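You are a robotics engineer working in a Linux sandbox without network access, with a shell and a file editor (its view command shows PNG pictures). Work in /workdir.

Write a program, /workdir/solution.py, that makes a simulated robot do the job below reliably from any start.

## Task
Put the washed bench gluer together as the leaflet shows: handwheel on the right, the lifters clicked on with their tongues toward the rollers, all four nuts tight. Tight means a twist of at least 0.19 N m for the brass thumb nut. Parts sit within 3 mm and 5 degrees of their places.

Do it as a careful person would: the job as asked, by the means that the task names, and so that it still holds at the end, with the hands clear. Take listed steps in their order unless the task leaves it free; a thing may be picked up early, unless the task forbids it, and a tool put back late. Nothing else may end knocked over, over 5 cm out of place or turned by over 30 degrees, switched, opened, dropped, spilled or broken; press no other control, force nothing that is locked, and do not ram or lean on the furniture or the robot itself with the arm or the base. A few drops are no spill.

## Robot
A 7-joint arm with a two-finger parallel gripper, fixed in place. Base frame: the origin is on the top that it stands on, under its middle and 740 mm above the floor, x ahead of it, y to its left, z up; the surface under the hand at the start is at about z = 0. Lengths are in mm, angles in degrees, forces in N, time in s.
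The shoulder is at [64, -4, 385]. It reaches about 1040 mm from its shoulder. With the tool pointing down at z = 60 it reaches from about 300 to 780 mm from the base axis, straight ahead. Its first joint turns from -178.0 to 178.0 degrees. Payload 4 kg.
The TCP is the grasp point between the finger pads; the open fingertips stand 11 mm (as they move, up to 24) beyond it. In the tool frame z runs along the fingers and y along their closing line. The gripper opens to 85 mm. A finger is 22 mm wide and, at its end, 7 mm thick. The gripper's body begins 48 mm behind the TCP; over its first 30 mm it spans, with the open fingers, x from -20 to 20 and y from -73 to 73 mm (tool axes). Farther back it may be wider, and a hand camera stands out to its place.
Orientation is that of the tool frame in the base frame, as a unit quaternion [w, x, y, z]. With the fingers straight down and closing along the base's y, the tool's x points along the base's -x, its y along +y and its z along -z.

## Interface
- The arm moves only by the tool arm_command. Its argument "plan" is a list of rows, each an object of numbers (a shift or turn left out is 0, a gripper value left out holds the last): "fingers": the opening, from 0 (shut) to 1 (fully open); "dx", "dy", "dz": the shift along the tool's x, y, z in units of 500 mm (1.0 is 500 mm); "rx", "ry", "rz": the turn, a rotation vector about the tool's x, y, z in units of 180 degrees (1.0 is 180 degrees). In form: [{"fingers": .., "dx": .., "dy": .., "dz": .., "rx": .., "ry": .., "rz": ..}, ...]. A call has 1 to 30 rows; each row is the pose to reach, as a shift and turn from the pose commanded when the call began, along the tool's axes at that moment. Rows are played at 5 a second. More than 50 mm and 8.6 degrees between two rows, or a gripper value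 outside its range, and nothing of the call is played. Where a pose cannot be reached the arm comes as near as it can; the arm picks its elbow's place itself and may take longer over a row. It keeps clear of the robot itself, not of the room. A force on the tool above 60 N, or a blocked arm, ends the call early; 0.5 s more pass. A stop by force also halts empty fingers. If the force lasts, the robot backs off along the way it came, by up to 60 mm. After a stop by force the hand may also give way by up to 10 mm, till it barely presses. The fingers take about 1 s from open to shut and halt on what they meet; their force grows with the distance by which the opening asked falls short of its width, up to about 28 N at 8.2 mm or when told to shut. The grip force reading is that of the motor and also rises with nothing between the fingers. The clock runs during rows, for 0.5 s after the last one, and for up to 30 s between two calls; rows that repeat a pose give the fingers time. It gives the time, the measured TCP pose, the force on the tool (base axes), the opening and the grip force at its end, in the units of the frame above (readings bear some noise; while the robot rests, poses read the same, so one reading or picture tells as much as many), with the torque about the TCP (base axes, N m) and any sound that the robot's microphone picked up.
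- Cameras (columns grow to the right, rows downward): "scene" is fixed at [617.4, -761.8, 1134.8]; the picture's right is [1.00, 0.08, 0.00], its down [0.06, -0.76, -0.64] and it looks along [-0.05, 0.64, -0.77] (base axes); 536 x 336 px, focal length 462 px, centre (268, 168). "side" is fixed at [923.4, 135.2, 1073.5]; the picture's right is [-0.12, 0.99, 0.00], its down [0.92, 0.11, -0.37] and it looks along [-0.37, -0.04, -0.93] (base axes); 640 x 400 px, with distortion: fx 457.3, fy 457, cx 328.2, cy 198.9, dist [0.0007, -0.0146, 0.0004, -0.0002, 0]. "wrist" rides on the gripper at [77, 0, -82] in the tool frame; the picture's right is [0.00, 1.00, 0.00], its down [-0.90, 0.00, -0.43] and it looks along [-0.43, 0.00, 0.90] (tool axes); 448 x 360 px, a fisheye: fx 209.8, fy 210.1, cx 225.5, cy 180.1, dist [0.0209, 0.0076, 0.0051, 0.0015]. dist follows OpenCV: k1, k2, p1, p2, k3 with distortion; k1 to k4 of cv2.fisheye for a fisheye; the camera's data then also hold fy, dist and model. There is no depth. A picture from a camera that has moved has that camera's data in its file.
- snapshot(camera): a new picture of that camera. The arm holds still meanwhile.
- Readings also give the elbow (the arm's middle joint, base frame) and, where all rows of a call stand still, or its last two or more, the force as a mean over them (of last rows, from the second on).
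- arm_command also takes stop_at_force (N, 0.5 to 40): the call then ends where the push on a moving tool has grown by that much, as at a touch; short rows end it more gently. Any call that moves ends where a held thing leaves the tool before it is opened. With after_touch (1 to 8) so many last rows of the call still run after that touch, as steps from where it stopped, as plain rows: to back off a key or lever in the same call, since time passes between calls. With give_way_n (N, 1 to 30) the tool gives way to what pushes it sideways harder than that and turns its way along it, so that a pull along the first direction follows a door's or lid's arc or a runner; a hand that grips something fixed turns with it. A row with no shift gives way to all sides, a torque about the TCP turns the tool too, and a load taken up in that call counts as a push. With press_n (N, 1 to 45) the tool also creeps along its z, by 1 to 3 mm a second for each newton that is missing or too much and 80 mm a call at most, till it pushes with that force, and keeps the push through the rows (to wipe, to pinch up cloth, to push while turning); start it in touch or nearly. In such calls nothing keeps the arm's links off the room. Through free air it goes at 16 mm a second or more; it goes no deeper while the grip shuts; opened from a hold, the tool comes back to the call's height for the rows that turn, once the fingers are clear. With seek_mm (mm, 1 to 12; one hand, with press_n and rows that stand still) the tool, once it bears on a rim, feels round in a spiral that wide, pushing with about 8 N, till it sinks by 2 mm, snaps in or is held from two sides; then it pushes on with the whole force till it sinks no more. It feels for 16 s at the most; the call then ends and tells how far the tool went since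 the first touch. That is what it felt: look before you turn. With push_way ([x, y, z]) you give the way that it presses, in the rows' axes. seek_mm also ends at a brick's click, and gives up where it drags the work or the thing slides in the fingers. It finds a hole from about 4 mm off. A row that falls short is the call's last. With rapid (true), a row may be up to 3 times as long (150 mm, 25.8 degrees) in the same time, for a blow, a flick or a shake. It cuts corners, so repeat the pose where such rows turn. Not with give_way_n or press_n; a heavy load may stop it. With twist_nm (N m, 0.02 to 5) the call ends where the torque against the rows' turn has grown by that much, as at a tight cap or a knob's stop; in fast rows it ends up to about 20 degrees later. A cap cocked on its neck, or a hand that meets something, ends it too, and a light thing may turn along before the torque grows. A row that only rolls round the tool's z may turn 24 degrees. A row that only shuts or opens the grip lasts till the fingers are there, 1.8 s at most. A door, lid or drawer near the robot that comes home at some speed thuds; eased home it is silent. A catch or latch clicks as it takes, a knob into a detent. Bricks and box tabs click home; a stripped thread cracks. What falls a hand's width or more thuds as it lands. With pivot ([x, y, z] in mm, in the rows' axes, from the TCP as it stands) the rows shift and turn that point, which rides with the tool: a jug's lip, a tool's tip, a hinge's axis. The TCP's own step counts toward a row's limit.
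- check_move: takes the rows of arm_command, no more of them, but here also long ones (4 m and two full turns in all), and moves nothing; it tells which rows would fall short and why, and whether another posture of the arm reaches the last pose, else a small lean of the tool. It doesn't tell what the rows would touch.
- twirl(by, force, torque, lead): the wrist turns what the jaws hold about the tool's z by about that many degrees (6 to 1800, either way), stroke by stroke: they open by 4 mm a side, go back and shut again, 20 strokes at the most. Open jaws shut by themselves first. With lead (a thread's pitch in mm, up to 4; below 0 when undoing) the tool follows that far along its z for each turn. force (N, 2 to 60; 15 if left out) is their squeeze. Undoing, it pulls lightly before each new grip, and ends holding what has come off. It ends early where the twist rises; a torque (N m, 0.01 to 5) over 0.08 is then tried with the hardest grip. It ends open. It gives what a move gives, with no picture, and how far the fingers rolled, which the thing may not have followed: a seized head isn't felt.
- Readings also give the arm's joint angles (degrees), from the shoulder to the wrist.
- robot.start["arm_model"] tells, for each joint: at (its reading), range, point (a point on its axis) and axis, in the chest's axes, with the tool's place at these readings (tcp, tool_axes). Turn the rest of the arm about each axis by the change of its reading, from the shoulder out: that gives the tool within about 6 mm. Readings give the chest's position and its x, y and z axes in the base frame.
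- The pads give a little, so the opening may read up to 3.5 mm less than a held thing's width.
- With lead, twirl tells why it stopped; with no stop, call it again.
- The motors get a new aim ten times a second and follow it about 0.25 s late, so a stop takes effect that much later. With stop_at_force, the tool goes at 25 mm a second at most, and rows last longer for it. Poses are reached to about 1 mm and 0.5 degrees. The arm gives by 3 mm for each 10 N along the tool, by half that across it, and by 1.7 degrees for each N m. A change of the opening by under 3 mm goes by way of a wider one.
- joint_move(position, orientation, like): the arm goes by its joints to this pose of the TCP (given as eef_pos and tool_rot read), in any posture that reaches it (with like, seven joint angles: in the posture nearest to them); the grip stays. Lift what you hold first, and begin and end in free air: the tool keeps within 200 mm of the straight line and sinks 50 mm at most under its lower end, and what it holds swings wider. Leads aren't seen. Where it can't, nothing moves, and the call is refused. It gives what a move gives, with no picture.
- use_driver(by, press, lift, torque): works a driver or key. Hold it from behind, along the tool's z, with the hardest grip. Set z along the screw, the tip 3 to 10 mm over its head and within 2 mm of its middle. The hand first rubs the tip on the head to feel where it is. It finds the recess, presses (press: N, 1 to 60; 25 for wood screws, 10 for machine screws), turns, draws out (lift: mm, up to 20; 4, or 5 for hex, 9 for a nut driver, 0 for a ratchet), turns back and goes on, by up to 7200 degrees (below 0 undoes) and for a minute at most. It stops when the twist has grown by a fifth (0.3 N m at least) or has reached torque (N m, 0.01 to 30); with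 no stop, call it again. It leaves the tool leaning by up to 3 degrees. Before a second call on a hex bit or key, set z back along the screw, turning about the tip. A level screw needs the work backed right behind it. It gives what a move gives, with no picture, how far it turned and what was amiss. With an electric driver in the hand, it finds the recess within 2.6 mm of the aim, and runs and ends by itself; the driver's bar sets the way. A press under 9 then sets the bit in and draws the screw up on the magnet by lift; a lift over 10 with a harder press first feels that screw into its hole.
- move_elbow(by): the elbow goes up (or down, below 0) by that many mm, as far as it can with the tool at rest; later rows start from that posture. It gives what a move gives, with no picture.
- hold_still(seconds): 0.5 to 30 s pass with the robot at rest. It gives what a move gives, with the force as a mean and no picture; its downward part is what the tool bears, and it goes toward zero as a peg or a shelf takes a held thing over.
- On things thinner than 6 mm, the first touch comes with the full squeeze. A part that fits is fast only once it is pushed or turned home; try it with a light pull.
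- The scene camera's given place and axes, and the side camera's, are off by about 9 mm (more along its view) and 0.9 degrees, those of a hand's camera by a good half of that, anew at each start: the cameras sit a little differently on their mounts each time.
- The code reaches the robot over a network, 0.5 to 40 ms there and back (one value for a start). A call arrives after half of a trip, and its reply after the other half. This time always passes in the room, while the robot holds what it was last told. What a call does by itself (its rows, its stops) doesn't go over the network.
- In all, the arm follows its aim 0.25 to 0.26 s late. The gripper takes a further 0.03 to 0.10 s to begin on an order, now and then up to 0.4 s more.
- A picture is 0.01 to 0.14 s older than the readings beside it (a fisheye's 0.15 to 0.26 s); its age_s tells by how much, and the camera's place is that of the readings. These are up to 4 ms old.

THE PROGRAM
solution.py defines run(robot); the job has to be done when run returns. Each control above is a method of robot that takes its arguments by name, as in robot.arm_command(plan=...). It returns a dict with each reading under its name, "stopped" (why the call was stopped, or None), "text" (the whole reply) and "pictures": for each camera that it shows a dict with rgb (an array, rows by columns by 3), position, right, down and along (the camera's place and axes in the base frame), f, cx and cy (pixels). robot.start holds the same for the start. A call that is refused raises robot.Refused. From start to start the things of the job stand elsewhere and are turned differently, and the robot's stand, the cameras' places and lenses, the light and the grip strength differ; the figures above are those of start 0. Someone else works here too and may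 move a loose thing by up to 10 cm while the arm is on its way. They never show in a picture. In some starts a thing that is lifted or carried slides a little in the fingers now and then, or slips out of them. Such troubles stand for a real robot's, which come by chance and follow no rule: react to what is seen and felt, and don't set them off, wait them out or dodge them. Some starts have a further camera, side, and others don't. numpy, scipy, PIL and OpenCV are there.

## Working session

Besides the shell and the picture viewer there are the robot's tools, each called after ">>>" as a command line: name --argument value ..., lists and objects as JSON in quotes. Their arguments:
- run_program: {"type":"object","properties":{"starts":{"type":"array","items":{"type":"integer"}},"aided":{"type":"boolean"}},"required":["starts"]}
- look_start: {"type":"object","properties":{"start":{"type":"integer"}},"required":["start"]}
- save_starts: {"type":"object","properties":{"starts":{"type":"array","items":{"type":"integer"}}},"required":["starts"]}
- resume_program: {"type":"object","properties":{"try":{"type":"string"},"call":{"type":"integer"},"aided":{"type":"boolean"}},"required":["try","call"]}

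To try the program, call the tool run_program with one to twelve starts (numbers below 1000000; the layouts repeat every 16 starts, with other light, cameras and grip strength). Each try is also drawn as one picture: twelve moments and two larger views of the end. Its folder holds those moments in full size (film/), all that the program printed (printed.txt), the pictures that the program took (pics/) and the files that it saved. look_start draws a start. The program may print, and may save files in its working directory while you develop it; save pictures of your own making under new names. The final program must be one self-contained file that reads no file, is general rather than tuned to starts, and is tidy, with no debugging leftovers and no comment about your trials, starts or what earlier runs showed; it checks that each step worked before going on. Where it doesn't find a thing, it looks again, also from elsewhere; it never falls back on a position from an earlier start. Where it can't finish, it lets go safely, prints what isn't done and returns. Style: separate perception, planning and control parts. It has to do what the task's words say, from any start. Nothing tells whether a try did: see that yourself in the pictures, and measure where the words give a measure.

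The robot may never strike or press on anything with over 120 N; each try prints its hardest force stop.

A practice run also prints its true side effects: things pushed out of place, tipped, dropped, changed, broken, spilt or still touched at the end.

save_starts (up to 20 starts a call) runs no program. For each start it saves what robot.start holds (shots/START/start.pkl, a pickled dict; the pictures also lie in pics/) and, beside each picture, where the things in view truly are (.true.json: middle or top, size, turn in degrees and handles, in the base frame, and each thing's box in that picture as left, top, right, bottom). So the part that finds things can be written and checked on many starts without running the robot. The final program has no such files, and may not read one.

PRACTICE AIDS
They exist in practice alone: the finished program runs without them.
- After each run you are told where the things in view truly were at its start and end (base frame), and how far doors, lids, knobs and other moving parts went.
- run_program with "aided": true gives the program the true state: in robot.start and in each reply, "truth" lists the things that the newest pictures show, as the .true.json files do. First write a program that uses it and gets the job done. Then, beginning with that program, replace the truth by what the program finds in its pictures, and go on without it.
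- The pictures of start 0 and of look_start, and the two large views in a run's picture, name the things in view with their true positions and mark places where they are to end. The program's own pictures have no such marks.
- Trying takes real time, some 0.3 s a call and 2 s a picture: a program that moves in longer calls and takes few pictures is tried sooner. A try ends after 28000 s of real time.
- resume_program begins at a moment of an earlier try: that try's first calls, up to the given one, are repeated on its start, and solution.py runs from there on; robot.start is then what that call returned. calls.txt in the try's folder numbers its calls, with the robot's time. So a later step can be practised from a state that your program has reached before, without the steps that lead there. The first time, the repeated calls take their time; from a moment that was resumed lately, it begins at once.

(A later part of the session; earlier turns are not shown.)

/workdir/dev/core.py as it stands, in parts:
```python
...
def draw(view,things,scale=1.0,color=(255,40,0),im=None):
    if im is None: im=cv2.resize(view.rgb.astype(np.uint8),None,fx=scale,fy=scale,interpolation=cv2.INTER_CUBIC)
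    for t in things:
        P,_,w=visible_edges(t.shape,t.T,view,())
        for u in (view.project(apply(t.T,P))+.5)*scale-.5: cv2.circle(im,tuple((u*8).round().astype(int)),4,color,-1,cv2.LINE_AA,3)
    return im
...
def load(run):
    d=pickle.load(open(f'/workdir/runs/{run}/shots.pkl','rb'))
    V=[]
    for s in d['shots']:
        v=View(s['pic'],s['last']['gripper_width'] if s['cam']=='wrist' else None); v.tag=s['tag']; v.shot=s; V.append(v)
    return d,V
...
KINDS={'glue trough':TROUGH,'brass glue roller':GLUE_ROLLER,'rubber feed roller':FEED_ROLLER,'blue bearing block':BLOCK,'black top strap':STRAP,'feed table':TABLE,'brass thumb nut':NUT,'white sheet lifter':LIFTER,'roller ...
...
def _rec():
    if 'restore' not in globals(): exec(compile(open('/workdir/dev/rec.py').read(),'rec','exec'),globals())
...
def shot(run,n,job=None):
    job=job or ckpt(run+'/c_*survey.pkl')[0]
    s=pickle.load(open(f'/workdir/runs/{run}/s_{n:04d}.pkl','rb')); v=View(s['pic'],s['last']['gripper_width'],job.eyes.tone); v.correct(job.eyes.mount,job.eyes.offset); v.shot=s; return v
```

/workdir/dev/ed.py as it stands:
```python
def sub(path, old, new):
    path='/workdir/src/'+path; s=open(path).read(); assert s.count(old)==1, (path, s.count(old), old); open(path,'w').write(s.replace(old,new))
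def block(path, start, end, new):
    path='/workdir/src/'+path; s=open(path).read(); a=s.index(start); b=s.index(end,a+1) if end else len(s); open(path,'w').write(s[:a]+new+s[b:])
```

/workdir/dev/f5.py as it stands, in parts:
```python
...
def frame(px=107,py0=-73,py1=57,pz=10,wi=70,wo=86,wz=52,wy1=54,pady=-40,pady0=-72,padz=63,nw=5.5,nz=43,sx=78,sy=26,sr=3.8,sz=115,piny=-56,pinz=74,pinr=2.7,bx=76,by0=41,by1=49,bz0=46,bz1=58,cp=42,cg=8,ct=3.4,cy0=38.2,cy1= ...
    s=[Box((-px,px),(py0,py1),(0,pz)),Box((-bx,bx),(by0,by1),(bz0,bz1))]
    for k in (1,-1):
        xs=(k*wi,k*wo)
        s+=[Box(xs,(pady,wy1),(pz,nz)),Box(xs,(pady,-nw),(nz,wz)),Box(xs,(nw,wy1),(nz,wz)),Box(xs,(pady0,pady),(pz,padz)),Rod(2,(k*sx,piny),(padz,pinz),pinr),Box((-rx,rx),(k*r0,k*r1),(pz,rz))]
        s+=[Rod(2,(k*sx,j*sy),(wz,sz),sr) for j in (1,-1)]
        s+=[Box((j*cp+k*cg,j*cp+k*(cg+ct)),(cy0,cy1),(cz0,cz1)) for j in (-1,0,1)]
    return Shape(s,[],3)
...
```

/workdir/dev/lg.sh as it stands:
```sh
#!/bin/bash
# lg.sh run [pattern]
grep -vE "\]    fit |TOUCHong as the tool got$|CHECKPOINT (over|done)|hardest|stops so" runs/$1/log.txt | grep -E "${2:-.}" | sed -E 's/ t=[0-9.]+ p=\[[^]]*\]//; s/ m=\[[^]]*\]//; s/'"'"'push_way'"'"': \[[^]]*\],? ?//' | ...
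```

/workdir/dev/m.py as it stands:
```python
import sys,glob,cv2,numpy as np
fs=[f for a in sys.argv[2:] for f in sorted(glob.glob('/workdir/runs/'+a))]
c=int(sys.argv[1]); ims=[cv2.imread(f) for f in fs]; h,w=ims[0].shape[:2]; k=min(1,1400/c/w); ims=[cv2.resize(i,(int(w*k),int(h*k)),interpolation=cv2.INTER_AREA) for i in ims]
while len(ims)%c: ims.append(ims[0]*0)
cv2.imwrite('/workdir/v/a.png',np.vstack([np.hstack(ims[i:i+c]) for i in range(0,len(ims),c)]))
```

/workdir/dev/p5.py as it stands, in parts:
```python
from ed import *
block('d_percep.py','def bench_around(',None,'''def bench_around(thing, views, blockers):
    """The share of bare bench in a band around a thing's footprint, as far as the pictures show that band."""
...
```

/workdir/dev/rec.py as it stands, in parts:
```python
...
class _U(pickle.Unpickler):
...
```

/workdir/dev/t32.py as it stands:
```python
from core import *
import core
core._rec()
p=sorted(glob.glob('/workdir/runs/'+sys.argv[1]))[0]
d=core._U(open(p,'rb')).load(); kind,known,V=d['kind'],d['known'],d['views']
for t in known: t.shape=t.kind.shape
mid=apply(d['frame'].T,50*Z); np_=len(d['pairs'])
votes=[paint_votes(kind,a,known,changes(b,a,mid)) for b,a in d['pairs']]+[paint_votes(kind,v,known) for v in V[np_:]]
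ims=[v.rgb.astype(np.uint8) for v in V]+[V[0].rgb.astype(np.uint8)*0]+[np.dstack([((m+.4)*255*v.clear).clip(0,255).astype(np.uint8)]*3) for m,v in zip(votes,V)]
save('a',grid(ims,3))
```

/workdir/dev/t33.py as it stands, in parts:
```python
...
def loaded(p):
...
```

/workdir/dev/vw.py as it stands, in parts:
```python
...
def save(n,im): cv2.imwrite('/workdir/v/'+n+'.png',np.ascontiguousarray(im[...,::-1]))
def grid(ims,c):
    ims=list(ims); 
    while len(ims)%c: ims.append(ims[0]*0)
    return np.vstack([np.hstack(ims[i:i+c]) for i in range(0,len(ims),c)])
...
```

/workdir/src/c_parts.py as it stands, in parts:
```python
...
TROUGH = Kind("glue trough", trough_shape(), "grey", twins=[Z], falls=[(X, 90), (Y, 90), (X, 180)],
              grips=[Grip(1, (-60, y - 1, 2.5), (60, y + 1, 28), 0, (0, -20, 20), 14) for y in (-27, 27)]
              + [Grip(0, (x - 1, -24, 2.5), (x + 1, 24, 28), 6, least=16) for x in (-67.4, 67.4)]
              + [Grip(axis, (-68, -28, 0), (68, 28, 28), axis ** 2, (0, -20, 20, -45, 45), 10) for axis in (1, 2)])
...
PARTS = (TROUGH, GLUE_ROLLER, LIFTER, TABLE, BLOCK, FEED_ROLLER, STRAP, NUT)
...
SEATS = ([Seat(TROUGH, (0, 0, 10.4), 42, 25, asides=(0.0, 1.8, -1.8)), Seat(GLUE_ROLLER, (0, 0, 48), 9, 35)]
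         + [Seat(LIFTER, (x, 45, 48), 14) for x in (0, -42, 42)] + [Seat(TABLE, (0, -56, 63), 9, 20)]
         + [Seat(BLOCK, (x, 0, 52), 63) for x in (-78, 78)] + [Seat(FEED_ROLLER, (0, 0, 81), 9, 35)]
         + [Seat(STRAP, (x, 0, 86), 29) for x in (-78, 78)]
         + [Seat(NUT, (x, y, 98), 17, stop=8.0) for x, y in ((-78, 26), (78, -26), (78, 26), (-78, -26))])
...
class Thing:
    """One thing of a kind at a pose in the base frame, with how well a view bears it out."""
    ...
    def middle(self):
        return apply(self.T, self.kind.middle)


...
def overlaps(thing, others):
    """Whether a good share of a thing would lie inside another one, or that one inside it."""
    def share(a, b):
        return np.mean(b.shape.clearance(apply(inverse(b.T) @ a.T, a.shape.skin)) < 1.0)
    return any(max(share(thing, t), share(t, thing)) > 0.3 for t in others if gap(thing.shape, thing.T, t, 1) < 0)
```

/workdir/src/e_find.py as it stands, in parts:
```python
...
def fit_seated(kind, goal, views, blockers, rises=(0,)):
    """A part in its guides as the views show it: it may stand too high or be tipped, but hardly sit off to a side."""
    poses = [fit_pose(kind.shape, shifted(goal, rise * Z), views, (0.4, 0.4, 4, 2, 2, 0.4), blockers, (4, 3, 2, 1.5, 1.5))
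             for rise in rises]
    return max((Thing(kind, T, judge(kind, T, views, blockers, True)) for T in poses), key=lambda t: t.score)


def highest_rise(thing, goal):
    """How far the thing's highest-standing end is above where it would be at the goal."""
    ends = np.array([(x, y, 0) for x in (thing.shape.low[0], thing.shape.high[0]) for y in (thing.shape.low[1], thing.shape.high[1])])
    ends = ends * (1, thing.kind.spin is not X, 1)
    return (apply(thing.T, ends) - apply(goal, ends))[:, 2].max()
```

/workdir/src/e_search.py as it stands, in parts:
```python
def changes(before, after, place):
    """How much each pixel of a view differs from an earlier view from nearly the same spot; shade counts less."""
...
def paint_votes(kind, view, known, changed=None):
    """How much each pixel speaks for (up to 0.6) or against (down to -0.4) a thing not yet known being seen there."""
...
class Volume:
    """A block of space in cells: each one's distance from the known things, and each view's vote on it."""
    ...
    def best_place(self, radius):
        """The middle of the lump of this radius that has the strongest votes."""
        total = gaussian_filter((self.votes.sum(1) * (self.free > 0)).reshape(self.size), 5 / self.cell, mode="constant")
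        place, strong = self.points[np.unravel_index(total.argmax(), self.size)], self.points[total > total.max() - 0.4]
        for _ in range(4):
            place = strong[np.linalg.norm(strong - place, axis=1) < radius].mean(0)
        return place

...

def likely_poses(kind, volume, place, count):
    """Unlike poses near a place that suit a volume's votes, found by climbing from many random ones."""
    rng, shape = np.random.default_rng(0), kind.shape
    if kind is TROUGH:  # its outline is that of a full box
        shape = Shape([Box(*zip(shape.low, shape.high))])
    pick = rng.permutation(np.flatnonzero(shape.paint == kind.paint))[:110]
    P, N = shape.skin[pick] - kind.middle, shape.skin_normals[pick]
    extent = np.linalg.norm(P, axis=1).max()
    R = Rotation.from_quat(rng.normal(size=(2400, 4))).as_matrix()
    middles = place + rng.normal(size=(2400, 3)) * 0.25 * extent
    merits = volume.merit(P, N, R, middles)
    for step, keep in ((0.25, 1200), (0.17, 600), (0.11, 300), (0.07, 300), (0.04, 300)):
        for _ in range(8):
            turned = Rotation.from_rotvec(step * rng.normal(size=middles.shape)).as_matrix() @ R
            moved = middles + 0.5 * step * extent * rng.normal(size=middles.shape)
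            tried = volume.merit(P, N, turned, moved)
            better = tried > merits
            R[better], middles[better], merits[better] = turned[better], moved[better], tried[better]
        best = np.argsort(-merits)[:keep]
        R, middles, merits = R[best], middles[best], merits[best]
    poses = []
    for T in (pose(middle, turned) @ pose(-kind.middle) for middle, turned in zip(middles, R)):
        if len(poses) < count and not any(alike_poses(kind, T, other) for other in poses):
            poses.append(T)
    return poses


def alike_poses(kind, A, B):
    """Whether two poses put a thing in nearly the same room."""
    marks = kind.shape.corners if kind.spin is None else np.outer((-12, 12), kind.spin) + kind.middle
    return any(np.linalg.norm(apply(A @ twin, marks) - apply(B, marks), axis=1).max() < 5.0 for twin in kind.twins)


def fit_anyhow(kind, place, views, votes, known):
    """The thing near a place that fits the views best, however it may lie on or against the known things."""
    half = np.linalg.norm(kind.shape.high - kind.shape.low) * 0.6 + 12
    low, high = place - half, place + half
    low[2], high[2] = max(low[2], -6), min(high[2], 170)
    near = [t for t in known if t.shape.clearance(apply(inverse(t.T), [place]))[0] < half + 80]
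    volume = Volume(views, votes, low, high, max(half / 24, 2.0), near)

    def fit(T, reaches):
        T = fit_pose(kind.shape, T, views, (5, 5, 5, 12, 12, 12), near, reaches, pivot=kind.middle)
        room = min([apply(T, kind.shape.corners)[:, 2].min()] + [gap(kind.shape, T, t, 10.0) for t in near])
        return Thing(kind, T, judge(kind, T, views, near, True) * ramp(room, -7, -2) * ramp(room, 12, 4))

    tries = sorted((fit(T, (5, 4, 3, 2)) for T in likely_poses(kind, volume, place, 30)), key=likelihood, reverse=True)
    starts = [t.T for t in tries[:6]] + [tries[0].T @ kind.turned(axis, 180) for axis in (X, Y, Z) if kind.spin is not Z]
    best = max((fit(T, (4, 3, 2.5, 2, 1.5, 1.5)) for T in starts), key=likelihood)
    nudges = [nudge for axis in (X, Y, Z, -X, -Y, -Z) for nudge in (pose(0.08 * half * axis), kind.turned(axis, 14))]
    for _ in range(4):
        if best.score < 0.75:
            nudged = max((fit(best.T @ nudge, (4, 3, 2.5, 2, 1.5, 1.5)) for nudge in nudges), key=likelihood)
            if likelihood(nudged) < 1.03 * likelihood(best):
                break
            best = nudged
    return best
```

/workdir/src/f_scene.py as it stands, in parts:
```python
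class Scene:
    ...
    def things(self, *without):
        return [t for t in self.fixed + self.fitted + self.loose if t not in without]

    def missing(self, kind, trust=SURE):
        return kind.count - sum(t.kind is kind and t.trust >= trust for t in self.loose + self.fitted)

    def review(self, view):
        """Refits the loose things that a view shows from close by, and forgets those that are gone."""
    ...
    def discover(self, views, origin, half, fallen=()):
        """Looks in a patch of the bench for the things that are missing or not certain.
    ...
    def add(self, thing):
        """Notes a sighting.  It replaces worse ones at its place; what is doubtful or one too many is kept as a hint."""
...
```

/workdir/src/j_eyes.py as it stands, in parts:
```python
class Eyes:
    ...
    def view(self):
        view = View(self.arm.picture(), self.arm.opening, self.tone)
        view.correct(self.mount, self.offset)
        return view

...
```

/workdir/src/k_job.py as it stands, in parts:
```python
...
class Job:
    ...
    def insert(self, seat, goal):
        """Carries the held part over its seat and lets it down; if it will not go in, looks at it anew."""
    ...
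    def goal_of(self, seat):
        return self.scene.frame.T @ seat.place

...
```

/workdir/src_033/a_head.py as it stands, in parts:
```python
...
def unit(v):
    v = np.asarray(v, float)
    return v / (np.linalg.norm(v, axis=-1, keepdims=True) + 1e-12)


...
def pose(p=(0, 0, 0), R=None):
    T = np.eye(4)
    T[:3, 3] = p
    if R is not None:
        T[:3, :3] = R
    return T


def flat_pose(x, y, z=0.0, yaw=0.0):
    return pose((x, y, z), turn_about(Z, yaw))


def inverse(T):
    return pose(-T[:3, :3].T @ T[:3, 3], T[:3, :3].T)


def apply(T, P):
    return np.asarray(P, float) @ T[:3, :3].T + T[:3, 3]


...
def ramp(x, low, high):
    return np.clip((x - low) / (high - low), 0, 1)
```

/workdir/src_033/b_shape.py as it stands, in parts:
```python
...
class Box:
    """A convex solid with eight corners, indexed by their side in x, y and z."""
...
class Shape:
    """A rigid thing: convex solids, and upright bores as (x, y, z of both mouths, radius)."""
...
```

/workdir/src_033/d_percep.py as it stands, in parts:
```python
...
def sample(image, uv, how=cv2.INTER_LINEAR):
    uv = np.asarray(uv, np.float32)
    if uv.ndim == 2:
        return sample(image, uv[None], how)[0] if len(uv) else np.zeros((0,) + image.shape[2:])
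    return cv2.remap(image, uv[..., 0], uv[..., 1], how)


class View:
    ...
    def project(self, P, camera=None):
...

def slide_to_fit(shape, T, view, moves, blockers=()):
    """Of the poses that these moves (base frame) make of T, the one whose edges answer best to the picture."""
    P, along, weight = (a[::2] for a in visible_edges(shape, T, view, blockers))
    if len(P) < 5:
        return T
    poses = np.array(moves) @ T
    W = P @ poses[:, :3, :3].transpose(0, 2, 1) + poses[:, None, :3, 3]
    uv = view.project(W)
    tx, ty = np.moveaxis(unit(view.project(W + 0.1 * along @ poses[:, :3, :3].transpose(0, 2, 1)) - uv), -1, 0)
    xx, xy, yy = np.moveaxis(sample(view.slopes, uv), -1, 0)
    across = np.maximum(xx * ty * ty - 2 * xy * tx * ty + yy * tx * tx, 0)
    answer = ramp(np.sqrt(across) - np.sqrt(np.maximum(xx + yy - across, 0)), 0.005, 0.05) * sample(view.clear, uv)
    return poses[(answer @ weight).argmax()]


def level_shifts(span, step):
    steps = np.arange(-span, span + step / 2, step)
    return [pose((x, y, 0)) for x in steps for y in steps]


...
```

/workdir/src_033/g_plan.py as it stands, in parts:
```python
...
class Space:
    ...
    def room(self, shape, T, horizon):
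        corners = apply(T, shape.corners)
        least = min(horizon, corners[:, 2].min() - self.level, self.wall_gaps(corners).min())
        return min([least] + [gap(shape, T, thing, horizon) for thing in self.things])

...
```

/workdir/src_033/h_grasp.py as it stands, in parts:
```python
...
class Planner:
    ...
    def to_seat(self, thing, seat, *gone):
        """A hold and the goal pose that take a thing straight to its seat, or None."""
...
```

```bash
cd /workdir; dev/lg.sh 035_start10 '.' 170 | grep -v elbow | head -50; echo; dev/lg.sh 035_start15 'DROP|TROUBLE|found|search|confirm' 170 | tail -14;  for s in 11 12 0 3; do echo == $s; grep -E "TROUBLE|REFUSED|found|DROP" runs/035_start$s/log.txt | grep -v practice| cut -c1-120; done
```

```text
[72] frame [415.01 310.18   0.01] -179.81 mount [-1.64  3.18  6.56] [0.53 1.24 0.16]
[72] [('leaflet', 0.53), ('table', 0.82), ('roller', 0.7), ('roller', 0.82), ('trough', 0.85), ('rest', 0.73), ('block', 0.97), ('lifter', 0.85), ('lifter', 0.82), ('lift
[73] CHECKPOINT survey
[87] hover glue trough [709.89 418.72  14.18] moved 1.6 0.33 score 0.87
[92] grip 2.8 2.0 off [-0.04 -0.23 -0.12] force 29.6
[95] held 0.9 w 2.8 force [-0.5  0.2 -1.9]
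[98] DROP glue trough [  1.7    4.15 157.59]
[100] TROUBLE dropped for practice
[117] search glue trough [-6.25  4.81 48.24]
[136] found 0.76 [416.89 308.91  46.85] [-0.3  -0.06  0.95]
[138] confirm 0.0 rise 1.87 0.35
[146] confirm 0.0 rise 2.05 1.62
[152] confirm 0.0 rise 2.57 2.47
[157] hover glue trough [415.86 308.74  48.16] moved 1.81 2.59 score 0.8
[161] grip 2.7 2.0 off [-0.42  0.13 -0.4 ] force 29.4
[164] held 0.7 w 2.7 force [-0.4 -0.7 -1.9]
[169] put down at 0.69 [-0.2 -1.  -0.5] eased 0.0 [0. 0. 1.]
[177] hover glue trough [504.66 430.15  14.15] moved 0.38 0.15 score 0.9
[183] grip 2.7 2.0 off [-0.87 -0.35 -0.06] force 29.3
[186] held 0.66 w 2.7 force [-0.4 -0.5 -2.6]
[190] put down at 0.78 [ 0.7  0.1 -1.9] eased 0.0 [0. 0. 1.]
[197] hover glue trough [505.03 430.81  14.12] moved 0.54 0.37 score 0.91
[203] grip 2.8 2.0 off [ 0.65 -1.22  0.59] force 29.0
[206] held 0.68 w 2.8 force [ 0.3 -0.5 -1.4]
[210] put down at 0.29 [-0.4  0.7 -2.2] eased 0.0 [0. 0. 1.]
[217] hover glue trough [505.59 432.17  14.16] moved 1.94 0.12 score 0.84
[223] grip 2.8 2.0 off [-0.77 -0.68  0.14] force 29.4
[226] held 0.69 w 2.8 force [-0.3  0.2 -1.9]
[230] put down at 0.19 [ 0.3 -1.3 -2. ] eased 0.0 [0. 0. 1.]
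[237] hover glue trough [504.8  431.98  14.16] moved 1.51 0.23 score 0.88
[241] grip 2.6 2.0 off [ 0.09 -0.59  0.63] force 29.9
[244] held 0.69 w 2.6 force [-0.1 -0.3 -1.4]
[248] put down at -0.21 [ 0.3 -0.2 -1.7] eased 0.0 [0. 0. 1.]
[255] hover glue trough [505.16 430.83  14.16] moved 0.67 0.6 score 0.9
[260] grip 2.7 2.0 off [ 0.09 -0.14  0.24] force 29.2
[263] held 0.67 w 2.7 force [-0.5 -0.1 -1.4]
[267] put down at -0.1 [-0.2  0.2 -1.9] eased 0.0 [0. 0. 1.]
[270] TROUBLE the glue trough cannot be held as it needs to be
[274] hover glue trough [504.78 431.5   14.2 ] moved 1.04 0.36 score 0.9
[278] grip 2.9 2.0 off [ 0.24  0.29 -0.3 ] force 29.5
[281] held 0.69 w 2.9 force [-0.2 -0.2 -2.3]
[285] put down at 0.17 [ 0.  -0.3 -1.8] eased 0.0 [0. 0. 1.]
[292] hover glue trough [504.51 431.15  14.2 ] moved 0.7 0.29 score 0.93
[298] grip 2.8 2.0 off [-0.21  0.14  0.39] force 29.3
[301] held 0.72 w 2.8 force [ 0.  -0.7 -2.7]
[305] put down at 0.19 [-0.1  0.  -2.4] eased 0.0 [0. 0. 1.]
[312] hover glue trough [504.81 431.28  14.18] moved 0.83 0.29 score 0.9
[316] grip 2.7 2.0 off [0.6  0.51 0.11] force 29.5
[319] held 0.7 w 2.7 force [ 0.3  1.  -2.2]
[323] put down at 0.57 [ 0.  -0.3 -1.5] eased 0.0 [0. 0. 1.]

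[409] DROP feed table [  3.88 -43.61 109.12]
[411] TROUBLE dropped for practice
[432] search feed table [  6.97 -38.54  47.77]
[446] found 0.35 [451.96  99.78  63.43] [-0.01 -0.42  0.91]
[448] confirm 0.3 rise 1.13 1.99
[455] confirm 0.33 rise -1.3 2.41
[460] confirm 0.31 rise 0.53 1.94
[517] TROUBLE the fingers cannot get at the feed table
[553] TROUBLE the fingers cannot get at the feed table
[616] TROUBLE the fingers cannot get at the feed table
[675] TROUBLE the fingers cannot get at the feed table
    log("TROUBLE", trouble)
    if TROUBLES[0] > TROUBLES[1]: raise RuntimeError(f'gave up: {a}')
RuntimeError: gave up: ('TROUBLE', Trouble('the fingers cannot get at the feed table'))
== 11
[78] DROP glue trough [-78.73 -56.06 181.02]
[228] DROP glue roller [-63.76  -6.25 162.23]
[266] found 0.8 [459.68 259.16  64.46] [-0.28  0.87  0.4 ]
[467] DROP feed table [ 18.78 -53.51 175.38]
[506] found 0.78 [406.47 343.3   39.23] [ 0.34 -0.36  0.87]
[668] DROP feed roller [ -3.     6.29 118.47]
[710] found 0.81 [417.34 259.97  86.95] [ 0.06 -0.62  0.78]
== 12
[114] DROP glue trough [-15.66  -6.72 178.16]
[152] found 0.78 [415.73 331.75  30.9 ] [0.   0.21 0.98]
[226] DROP glue roller [-43.24 -22.32 162.38]
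[261] found 0.77 [447.68 309.25  61.85] [-0.28 -0.95  0.15]
[465] DROP feed table [ 19.88 -46.02 162.74]
[623] DROP feed roller [-62.09 -11.22 160.41]
[660] found 0.77 [470.56 303.4   94.82] [0.26 0.34 0.91]
== 0
[91] TROUBLE the arm stopped on its way: stopped in row 13: the held thing left the tool; the commanded pose is now the 
[124] found 0.46 [348.86 366.77 108.43] [-0.24 -0.66  0.71]
[183] DROP glue roller [ -2.92  -2.32 147.45]
[220] found 0.81 [487.7  197.    52.73] [-0.05  0.78  0.62]
[382] DROP feed table [  6.23 -45.6  159.02]
[419] found 0.8 [518.72 166.34  73.1 ] [ 0.   -0.66  0.75]
[529] TROUBLE the bearing block is not in the fingers as it was taken
[623] DROP feed roller [ -5.93   0.02 118.42]
[659] found 0.78 [487.87 191.26  86.77] [-0.07 -0.17 -0.98]
== 3
[96] DROP glue trough [  7.94   7.01 114.14]
[135] found 0.77 [ 436.62 -143.97   54.83] [0.28 0.39 0.88]
[200] DROP glue roller [-93.13 -12.3  161.6 ]
[418] DROP feed table [ 29.65 -52.16 174.89]
[630] TROUBLE the feed roller is no longer where it was
[646] DROP feed roller [ -9.64 -10.24 163.4 ]
[680] found 0.75 [ 457.63 -142.15   91.9 ] [ 0.01 -0.72  0.69]
```

```bash
cd /workdir/dev; cat > t35.py <<'E'
from t33 import *
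run='035_start10'
job,t,d=loaded(sorted(glob.glob(f'/workdir/runs/{run}/d_*'))[0]); sc=job.scene; pl=job.planner
def st(n): print(n,[(x.kind.name,apply(inverse(sc.frame.T),x.middle).round(),round(float(x.score),2)) for x in sc.loose if np.linalg.norm((x.middle-sc.frame.middle)[:2])<150 or x.score<.7], 'missing',[k.name for k in sc.SEARCH_ORDER if sc.missing(k,.7)>0])
st('dump'); sc.loose.remove(t)
sc.discover(d['views'],flat_pose(*d['place'][:2]),(150,150),[TROUGH]); st('disc'); sc.add(t); st('add')
v=shot(run,157,job); sc.review(v); sc.discover([v],flat_pose(*t.middle[:2]),(150,150)); st(157)
tr=[x for x in sc.loose if x.kind is TROUGH][0]; sc.loose.remove(tr); tr=Thing(TROUGH,flat_pose(504.7,430,0,0)); sc.loose.append(tr)
v=shot(run,177,job); sc.review(v); sc.discover([v],flat_pose(*tr.middle[:2]),(150,150)); st(177)
t0=time.time(); print(pl.to_seat(tr,SEATS[0]) is not None,time.time()-t0)
save('a',grid([draw(x,sc.loose,1.5) for x in (shot(run,157,job),v)],2))
E
python t35.py
```

```text
dump [('glue trough', array([-2.,  1., 47.]), 0.76)] missing ['feed table rest']
disc [] missing ['glue trough', 'feed table rest']
add [('glue trough', array([-2.,  1., 47.]), 0.76)] missing ['feed table rest']
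157 [('glue trough', array([-1.,  1., 47.]), 0.79)] missing ['feed table rest']
177 [('glue trough', array([ -90., -120.,   14.]), 0.9)] missing ['feed table rest']
True 0.2713336944580078
```

View /workdir/v/a.png

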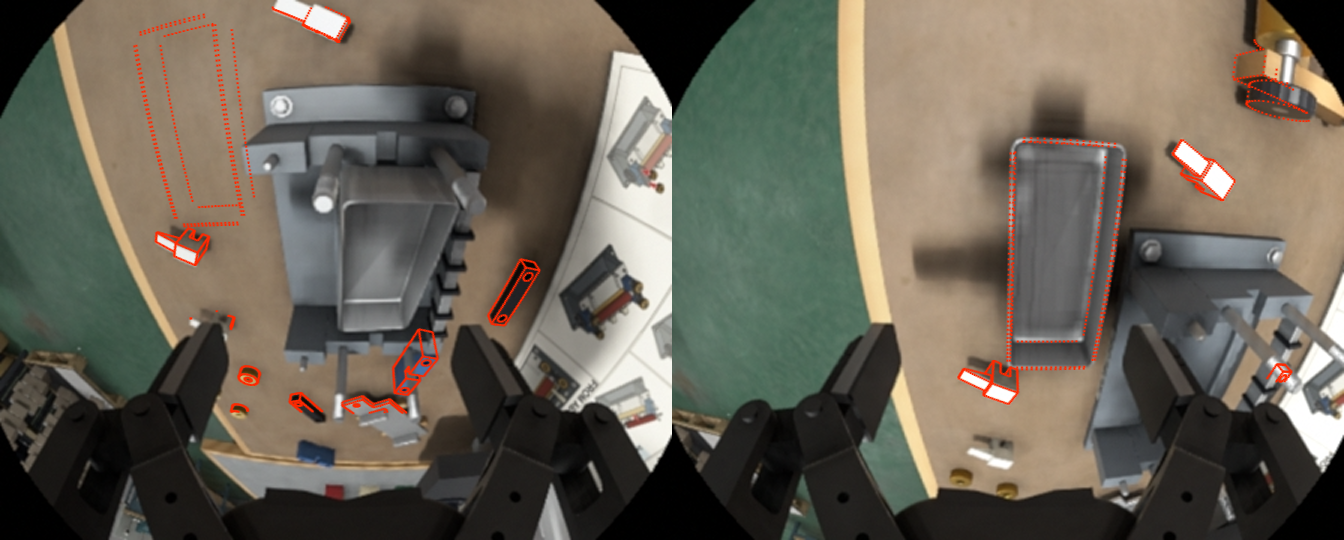

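```bash
cd /workdir/dev; cat > t35.py <<'E'
from t33 import *
run='035_start10'
job,t,d=loaded(sorted(glob.glob(f'/workdir/runs/{run}/d_*'))[0]); sc=job.scene; pl=job.planner
def st(n): print(n,[(x.kind.name,apply(inverse(sc.frame.T),x.middle).round(),round(float(x.score),2)) for x in sc.loose if np.linalg.norm((x.middle-sc.frame.middle)[:2])<150 or x.score<.7], 'missing',[k.name for k in sc.SEARCH_ORDER if sc.missing(k,.7)>0])
V=[shot(run,n,job) for n in (138,146,152)]
f=fit_seated(TROUGH,job.goal_of(SEATS[0]),V,sc.things(),np.arange(0,43,4.0)); print(f.score,highest_rise(f,job.goal_of(SEATS[0])),overlaps(f,sc.loose))
ns=[int(f[-8:-4]) for f in sorted(glob.glob(f'/workdir/runs/{run}/s_*.pkl'))]; print([n for n in ns if 95<n<200])
sc.loose.remove(t)
v=shot(run,[n for n in ns if n>100][0],job); sc.review(v); sc.discover([v],flat_pose(413,306),(170,170),PARTS); st('inspect')
E
python t35.py
```

```text
0.6452848456527285 16.47046249806157 False
[106, 111, 117, 121, 127, 136, 138, 146, 152, 157, 164, 177, 186, 197]
inspect [] missing ['glue trough', 'feed table rest']
```

```bash
cd /workdir/dev; python m.py 3 '035_start15/o_0446*'
```

```text
(no output)
```

View /workdir/v/a.png

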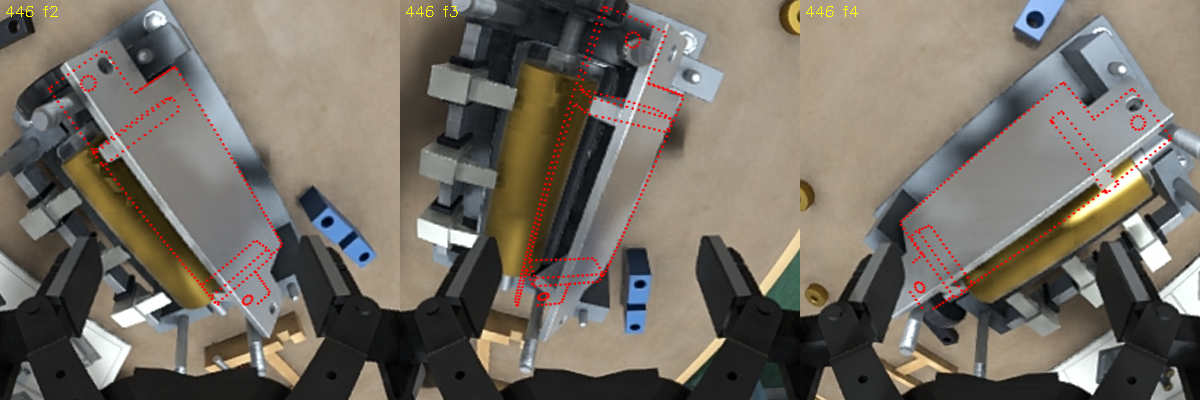

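```bash
cd /workdir/dev; python t32.py '035_start15/d_0446*'
```

```text
(no output)
```

View /workdir/v/a.png

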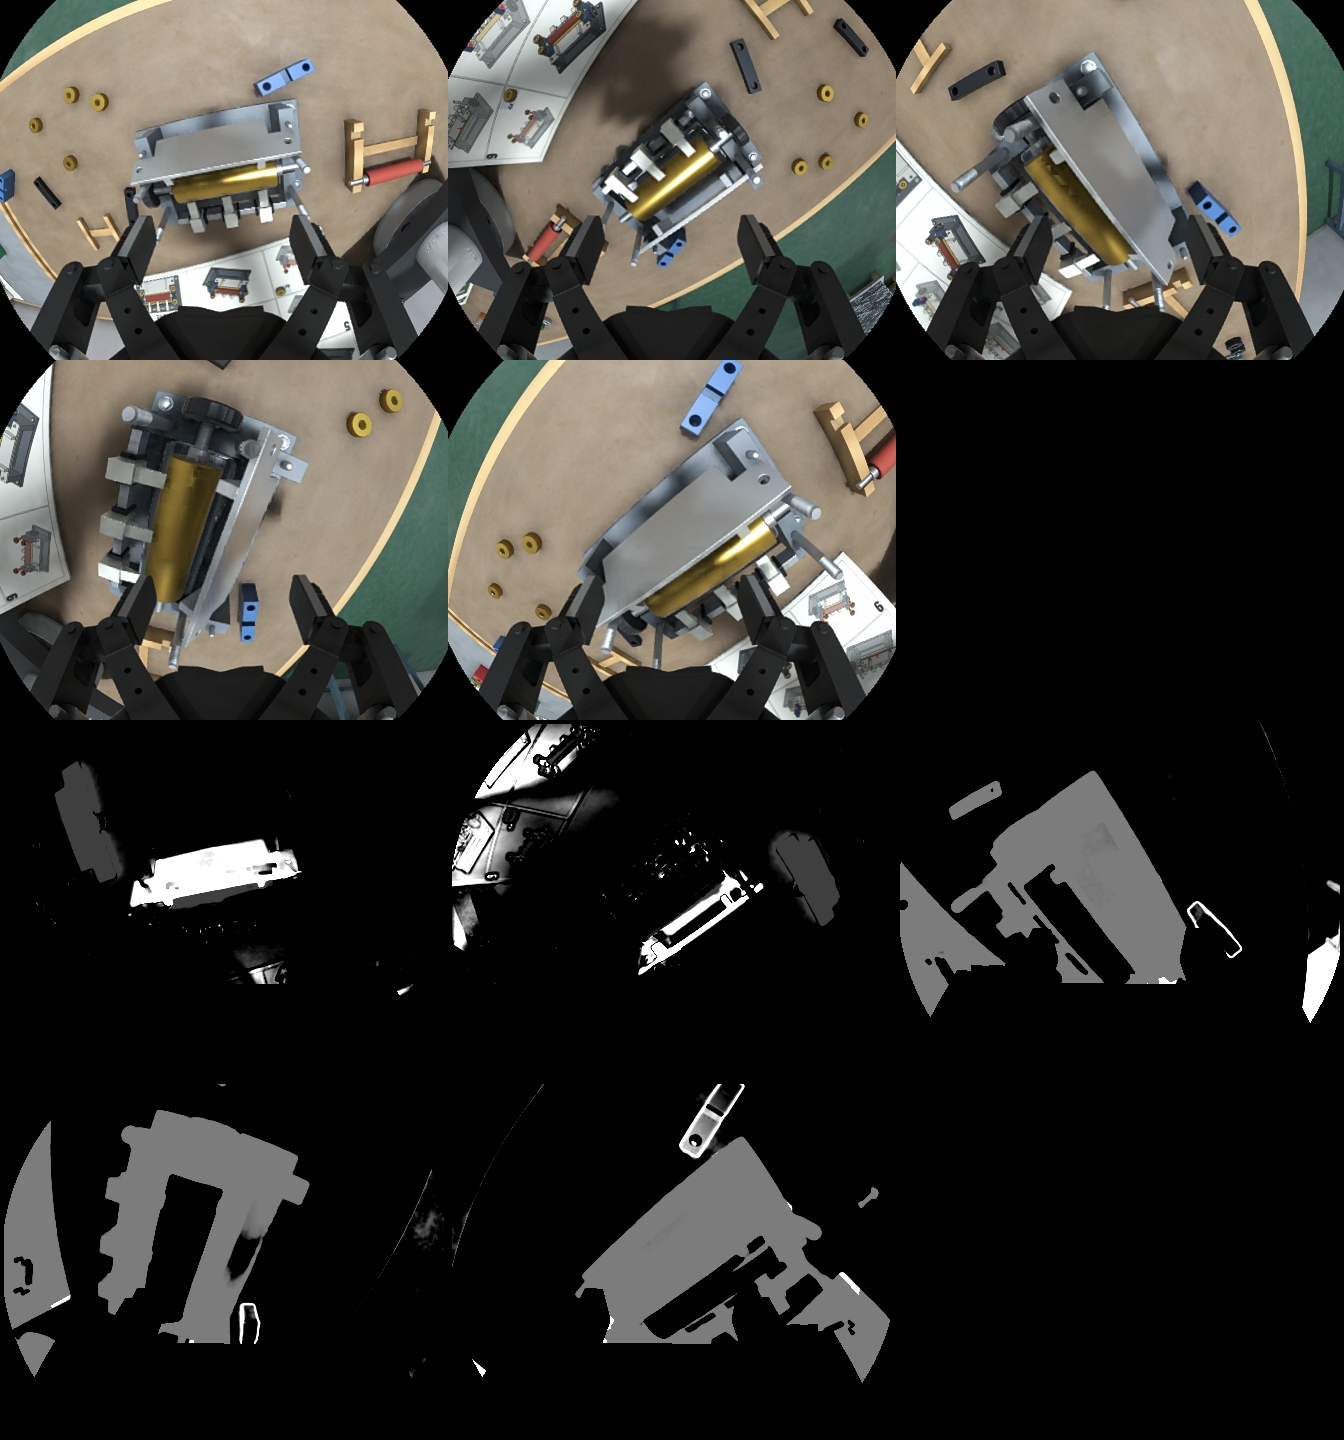

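```bash
cd /workdir/dev; cat > /tmp/p.py <<'E'
import sys; sys.path.insert(0,'/workdir/dev')
from ed import *
sub('d_percep.py','''def slide_to_fit(shape''','''def edge_answers(view, slopes, W, along):
    """How clearly a picture's slopes show an edge at each of these points and in its direction, from 0 to 1."""
    uv = view.project(W)
    tx, ty = np.moveaxis(unit(view.project(W + 0.1 * along) - uv), -1, 0)
    xx, xy, yy = np.moveaxis(sample(slopes, uv), -1, 0)
    across = np.maximum(xx * ty * ty - 2 * xy * tx * ty + yy * tx * tx, 0)
    return ramp(np.sqrt(across) - np.sqrt(np.maximum(xx + yy - across, 0)), 0.005, 0.05) * sample(view.clear, uv)


def slide_to_fit(shape''')
block('d_percep.py','''    W = P @ poses[:, :3, :3]''','''

def level_shifts''','''    turns = poses[:, :3, :3].transpose(0, 2, 1)
    return poses[(edge_answers(view, view.slopes, P @ turns + poses[:, None, :3, 3], along @ turns) @ weight).argmax()]
''')
block('e_search.py','def likely_poses','def fit_anyhow','''def likely_poses(kind, volume, place, count):
    """Unlike poses near a place that suit a volume's votes and its views' edges, found by climbing from many random ones."""
    rng, shape = np.random.default_rng(0), kind.shape
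    bulk = Shape([Box(*zip(shape.low, shape.high))]) if kind is TROUGH else shape
    skin, edges = rng.permutation(np.flatnonzero(bulk.paint == kind.paint))[:110], rng.permutation(len(shape.points))[:70]
    P, N = bulk.skin[skin] - kind.middle, bulk.skin_normals[skin]
    extent = np.linalg.norm(P, axis=1).max()

    def merit(R, middles, slopes):
        turns = R.transpose(0, 2, 1)
        W, along = (shape.points[edges] - kind.middle) @ turns + middles[:, None], shape.tangents[edges] @ turns
        answers = sum(edge_answers(view, s, W, along).mean(1) for view, s in zip(volume.views, slopes))
        return volume.merit(P, N, R, middles) + EW * answers / len(volume.views)

    R = Rotation.from_quat(rng.normal(size=(2400, 4))).as_matrix()
    middles = place + rng.normal(size=(2400, 3)) * 0.25 * extent
    for step, blur, keep in STAGES:
        slopes = [cv2.GaussianBlur(view.slopes, (0, 0), blur) for view in volume.views] if blur else []
        merits = merit(R, middles, slopes)
        for _ in range(8):
            turned = Rotation.from_rotvec(step * rng.normal(size=middles.shape)).as_matrix() @ R
            moved = middles + 0.5 * step * extent * rng.normal(size=middles.shape)
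            tried = merit(turned, moved, slopes)
            better = tried > merits
            R[better], middles[better], merits[better] = turned[better], moved[better], tried[better]
        best = np.argsort(-merits)[:keep]
        R, middles = R[best], middles[best]
    poses = []
    for T in (pose(middle, turned) @ pose(-kind.middle) for middle, turned in zip(middles, R)):
        if len(poses) < count and not any(alike_poses(kind, T, other) for other in poses):
            poses.append(T)
    return poses

EW, STAGES = 3.0, ((0.25, 0, 1800), (0.17, 0, 1200), (0.13, 3.0, 600), (0.08, 2.0, 300), (0.05, 1.5, 300), (0.03, 1.0, 300))

def alike_poses(kind, A, B):
    """Whether two poses put a thing in nearly the same room."""
    marks = kind.shape.corners if kind.spin is None else np.outer((-12, 12), kind.spin) + kind.middle
    return any(np.linalg.norm(apply(A @ twin, marks) - apply(B, marks), axis=1).max() < 4 + 0.04 * kind.length for twin in kind.twins)


''')
E
python /tmp/p.py; cat > t36.py <<'E'
from core import *
import core
core._rec()
NAMES={v:k for k,v in KINDS.items()}
exec(os.environ.get('SET',''),core.__dict__)
for p in sorted(sum([glob.glob('/workdir/runs/'+a) for a in sys.argv[1:]],[])):
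    d=core._U(open(p,'rb')).load(); kind,known,V=d['kind'],d['known'],d['views']; n=int(p[-8:-4])
    if os.environ.get('K') and not any(k in kind.name for k in os.environ['K'].split(',')): continue
    for t in known: t.shape=t.kind.shape
    known=[t for t in known if not (t.kind is kind and kind.count==1)]
    mid=apply(d['frame'].T,50*Z); np_=len(d['pairs'])
    votes=[paint_votes(kind,a,known,changes(b,a,mid)) for b,a in d['pairs']]+[paint_votes(kind,v,known) for v in V[np_:]]
    tr=[t for f in sorted(glob.glob(p[:-10]+'s_*.pkl')) if n-30<int(f[-8:-4])<=n for t in (pickle.load(open(f,'rb'))['truth'] or []) if t['name']==NAMES[kind]]
    place=Volume(V[:np_],votes[:np_],mid-(170,170,47),mid+(170,170,80),6.0,known).best_place(.6*kind.length)
    t0=time.time(); f=fit_anyhow(kind,place,V,votes,known)
    near=min(tr,key=lambda t:np.linalg.norm(t['centre']-place),default=None)
    print(p[14:],kind.name,round(f.score,2),f.middle.round(),f.T[2,:3],'err',near and round(np.linalg.norm(near['centre']-f.middle),1),'place off',near and round(np.linalg.norm(near['centre']-place)),'t',round(time.time()-t0),flush=True)
E
(python t36.py '032*/d_*' '034*/d_*' '035_start0/d_*' > /tmp/a.txt 2>&1 & python t36.py '035_start[13]*/d_*' > /tmp/b.txt 2>&1; wait); cat /tmp/a.txt /tmp/b.txt
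```

```text
032_start16/d_0160.pkl glue trough 0.87 [573. 146.  23.] [-0.12 -0.02  0.99] err 0.7 place off 18 t 11
032_start17/d_0231.pkl sheet lifter 0.85 [242. 161.   8.] [ 1.   -0.   -0.02] err 1.0 place off 12 t 6
032_start18/d_0354.pkl feed table 0.85 [415. 342.  61.] [ 0.07 -0.99 -0.16] err 1.1 place off 15 t 11
032_start20/d_0670.pkl thumb nut 0.83 [454. 201.  51.] [0.24 0.97 0.04] err 1.2 place off 17 t 9
032_start20/d_0803.pkl thumb nut 0.08 [334. 352.  61.] [-0.58 -0.7  -0.4 ] err 192.7 place off 182 t 5
032_start20/d_1054.pkl thumb nut 0.86 [524. 189.  73.] [-0.   -0.08  1.  ] err 0.7 place off 4 t 7
032_start21/d_0195.pkl glue trough 0.76 [378. 250.  14.] [-0.    0.01  1.  ] err 0.5 place off 22 t 9
034_start34/d_0139.pkl glue trough 0.84 [411. 308.  52.] [-0.32 -0.22  0.92] err None place off None t 12
035_start0/d_0124.pkl glue trough 0.78 [280. 335.  73.] [-0.83  0.21 -0.52] err 474.3 place off 459 t 7
035_start0/d_0220.pkl glue roller 0.82 [488. 197.  53.] [-0.05  0.93  0.35] err 6.0 place off 8 t 9
035_start0/d_0419.pkl feed table 0.8 [519. 166.  73.] [ 0.   -0.66  0.75] err 0.5 place off 11 t 11
035_start0/d_0659.pkl feed roller 0.77 [488. 191.  87.] [-0.07 -0.5  -0.86] err 0.4 place off 3 t 9
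035_start10/d_0136.pkl glue trough 0.76 [417. 309.  49.] [0.29 0.1  0.95] err 1.3 place off 6 t 11
035_start11/d_0266.pkl glue roller 0.81 [460. 259.  64.] [-0.29 -0.14  0.94] err 6.0 place off 8 t 9
035_start11/d_0506.pkl feed table 0.78 [406. 343.  39.] [ 0.34 -0.36  0.87] err 0.9 place off 13 t 10
035_start11/d_0710.pkl feed roller 0.81 [417. 260.  87.] [-0.06  0.99 -0.09] err 0.3 place off 3 t 9
035_start12/d_0152.pkl glue trough 0.78 [417. 332.  31.] [ 0.01 -0.21  0.98] err 1.9 place off 11 t 11
035_start12/d_0261.pkl glue roller 0.76 [448. 309.  62.] [-0.28  0.44  0.86] err 5.0 place off 5 t 12
035_start12/d_0660.pkl feed roller 0.76 [471. 303.  95.] [ 0.26 -0.09 -0.96] err 1.0 place off 14 t 11
035_start15/d_0160.pkl glue trough 0.33 [383. 154.  82.] [-0.89  0.45 -0.  ] err 407.1 place off 376 t 12
035_start15/d_0253.pkl glue roller 0.88 [420. 123.  48.] [ 0.01 -0.93 -0.38] err 6.1 place off 8 t 9
035_start15/d_0446.pkl feed table 0.85 [453.  99.  63.] [-0.   -0.87 -0.5 ] err 0.6 place off 16 t 10
035_start3/d_0135.pkl glue trough 0.77 [ 437. -144.   55.] [0.28 0.39 0.88] err 1.1 place off 29 t 11
035_start3/d_0463.pkl feed table 0.81 [550.  -4.  10.] [-0. -0.  1.] err 0.6 place off 24 t 8
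035_start3/d_0680.pkl feed roller 0.74 [ 458. -142.   92.] [ 0.01  0.69 -0.72] err 0.4 place off 4 t 10
```

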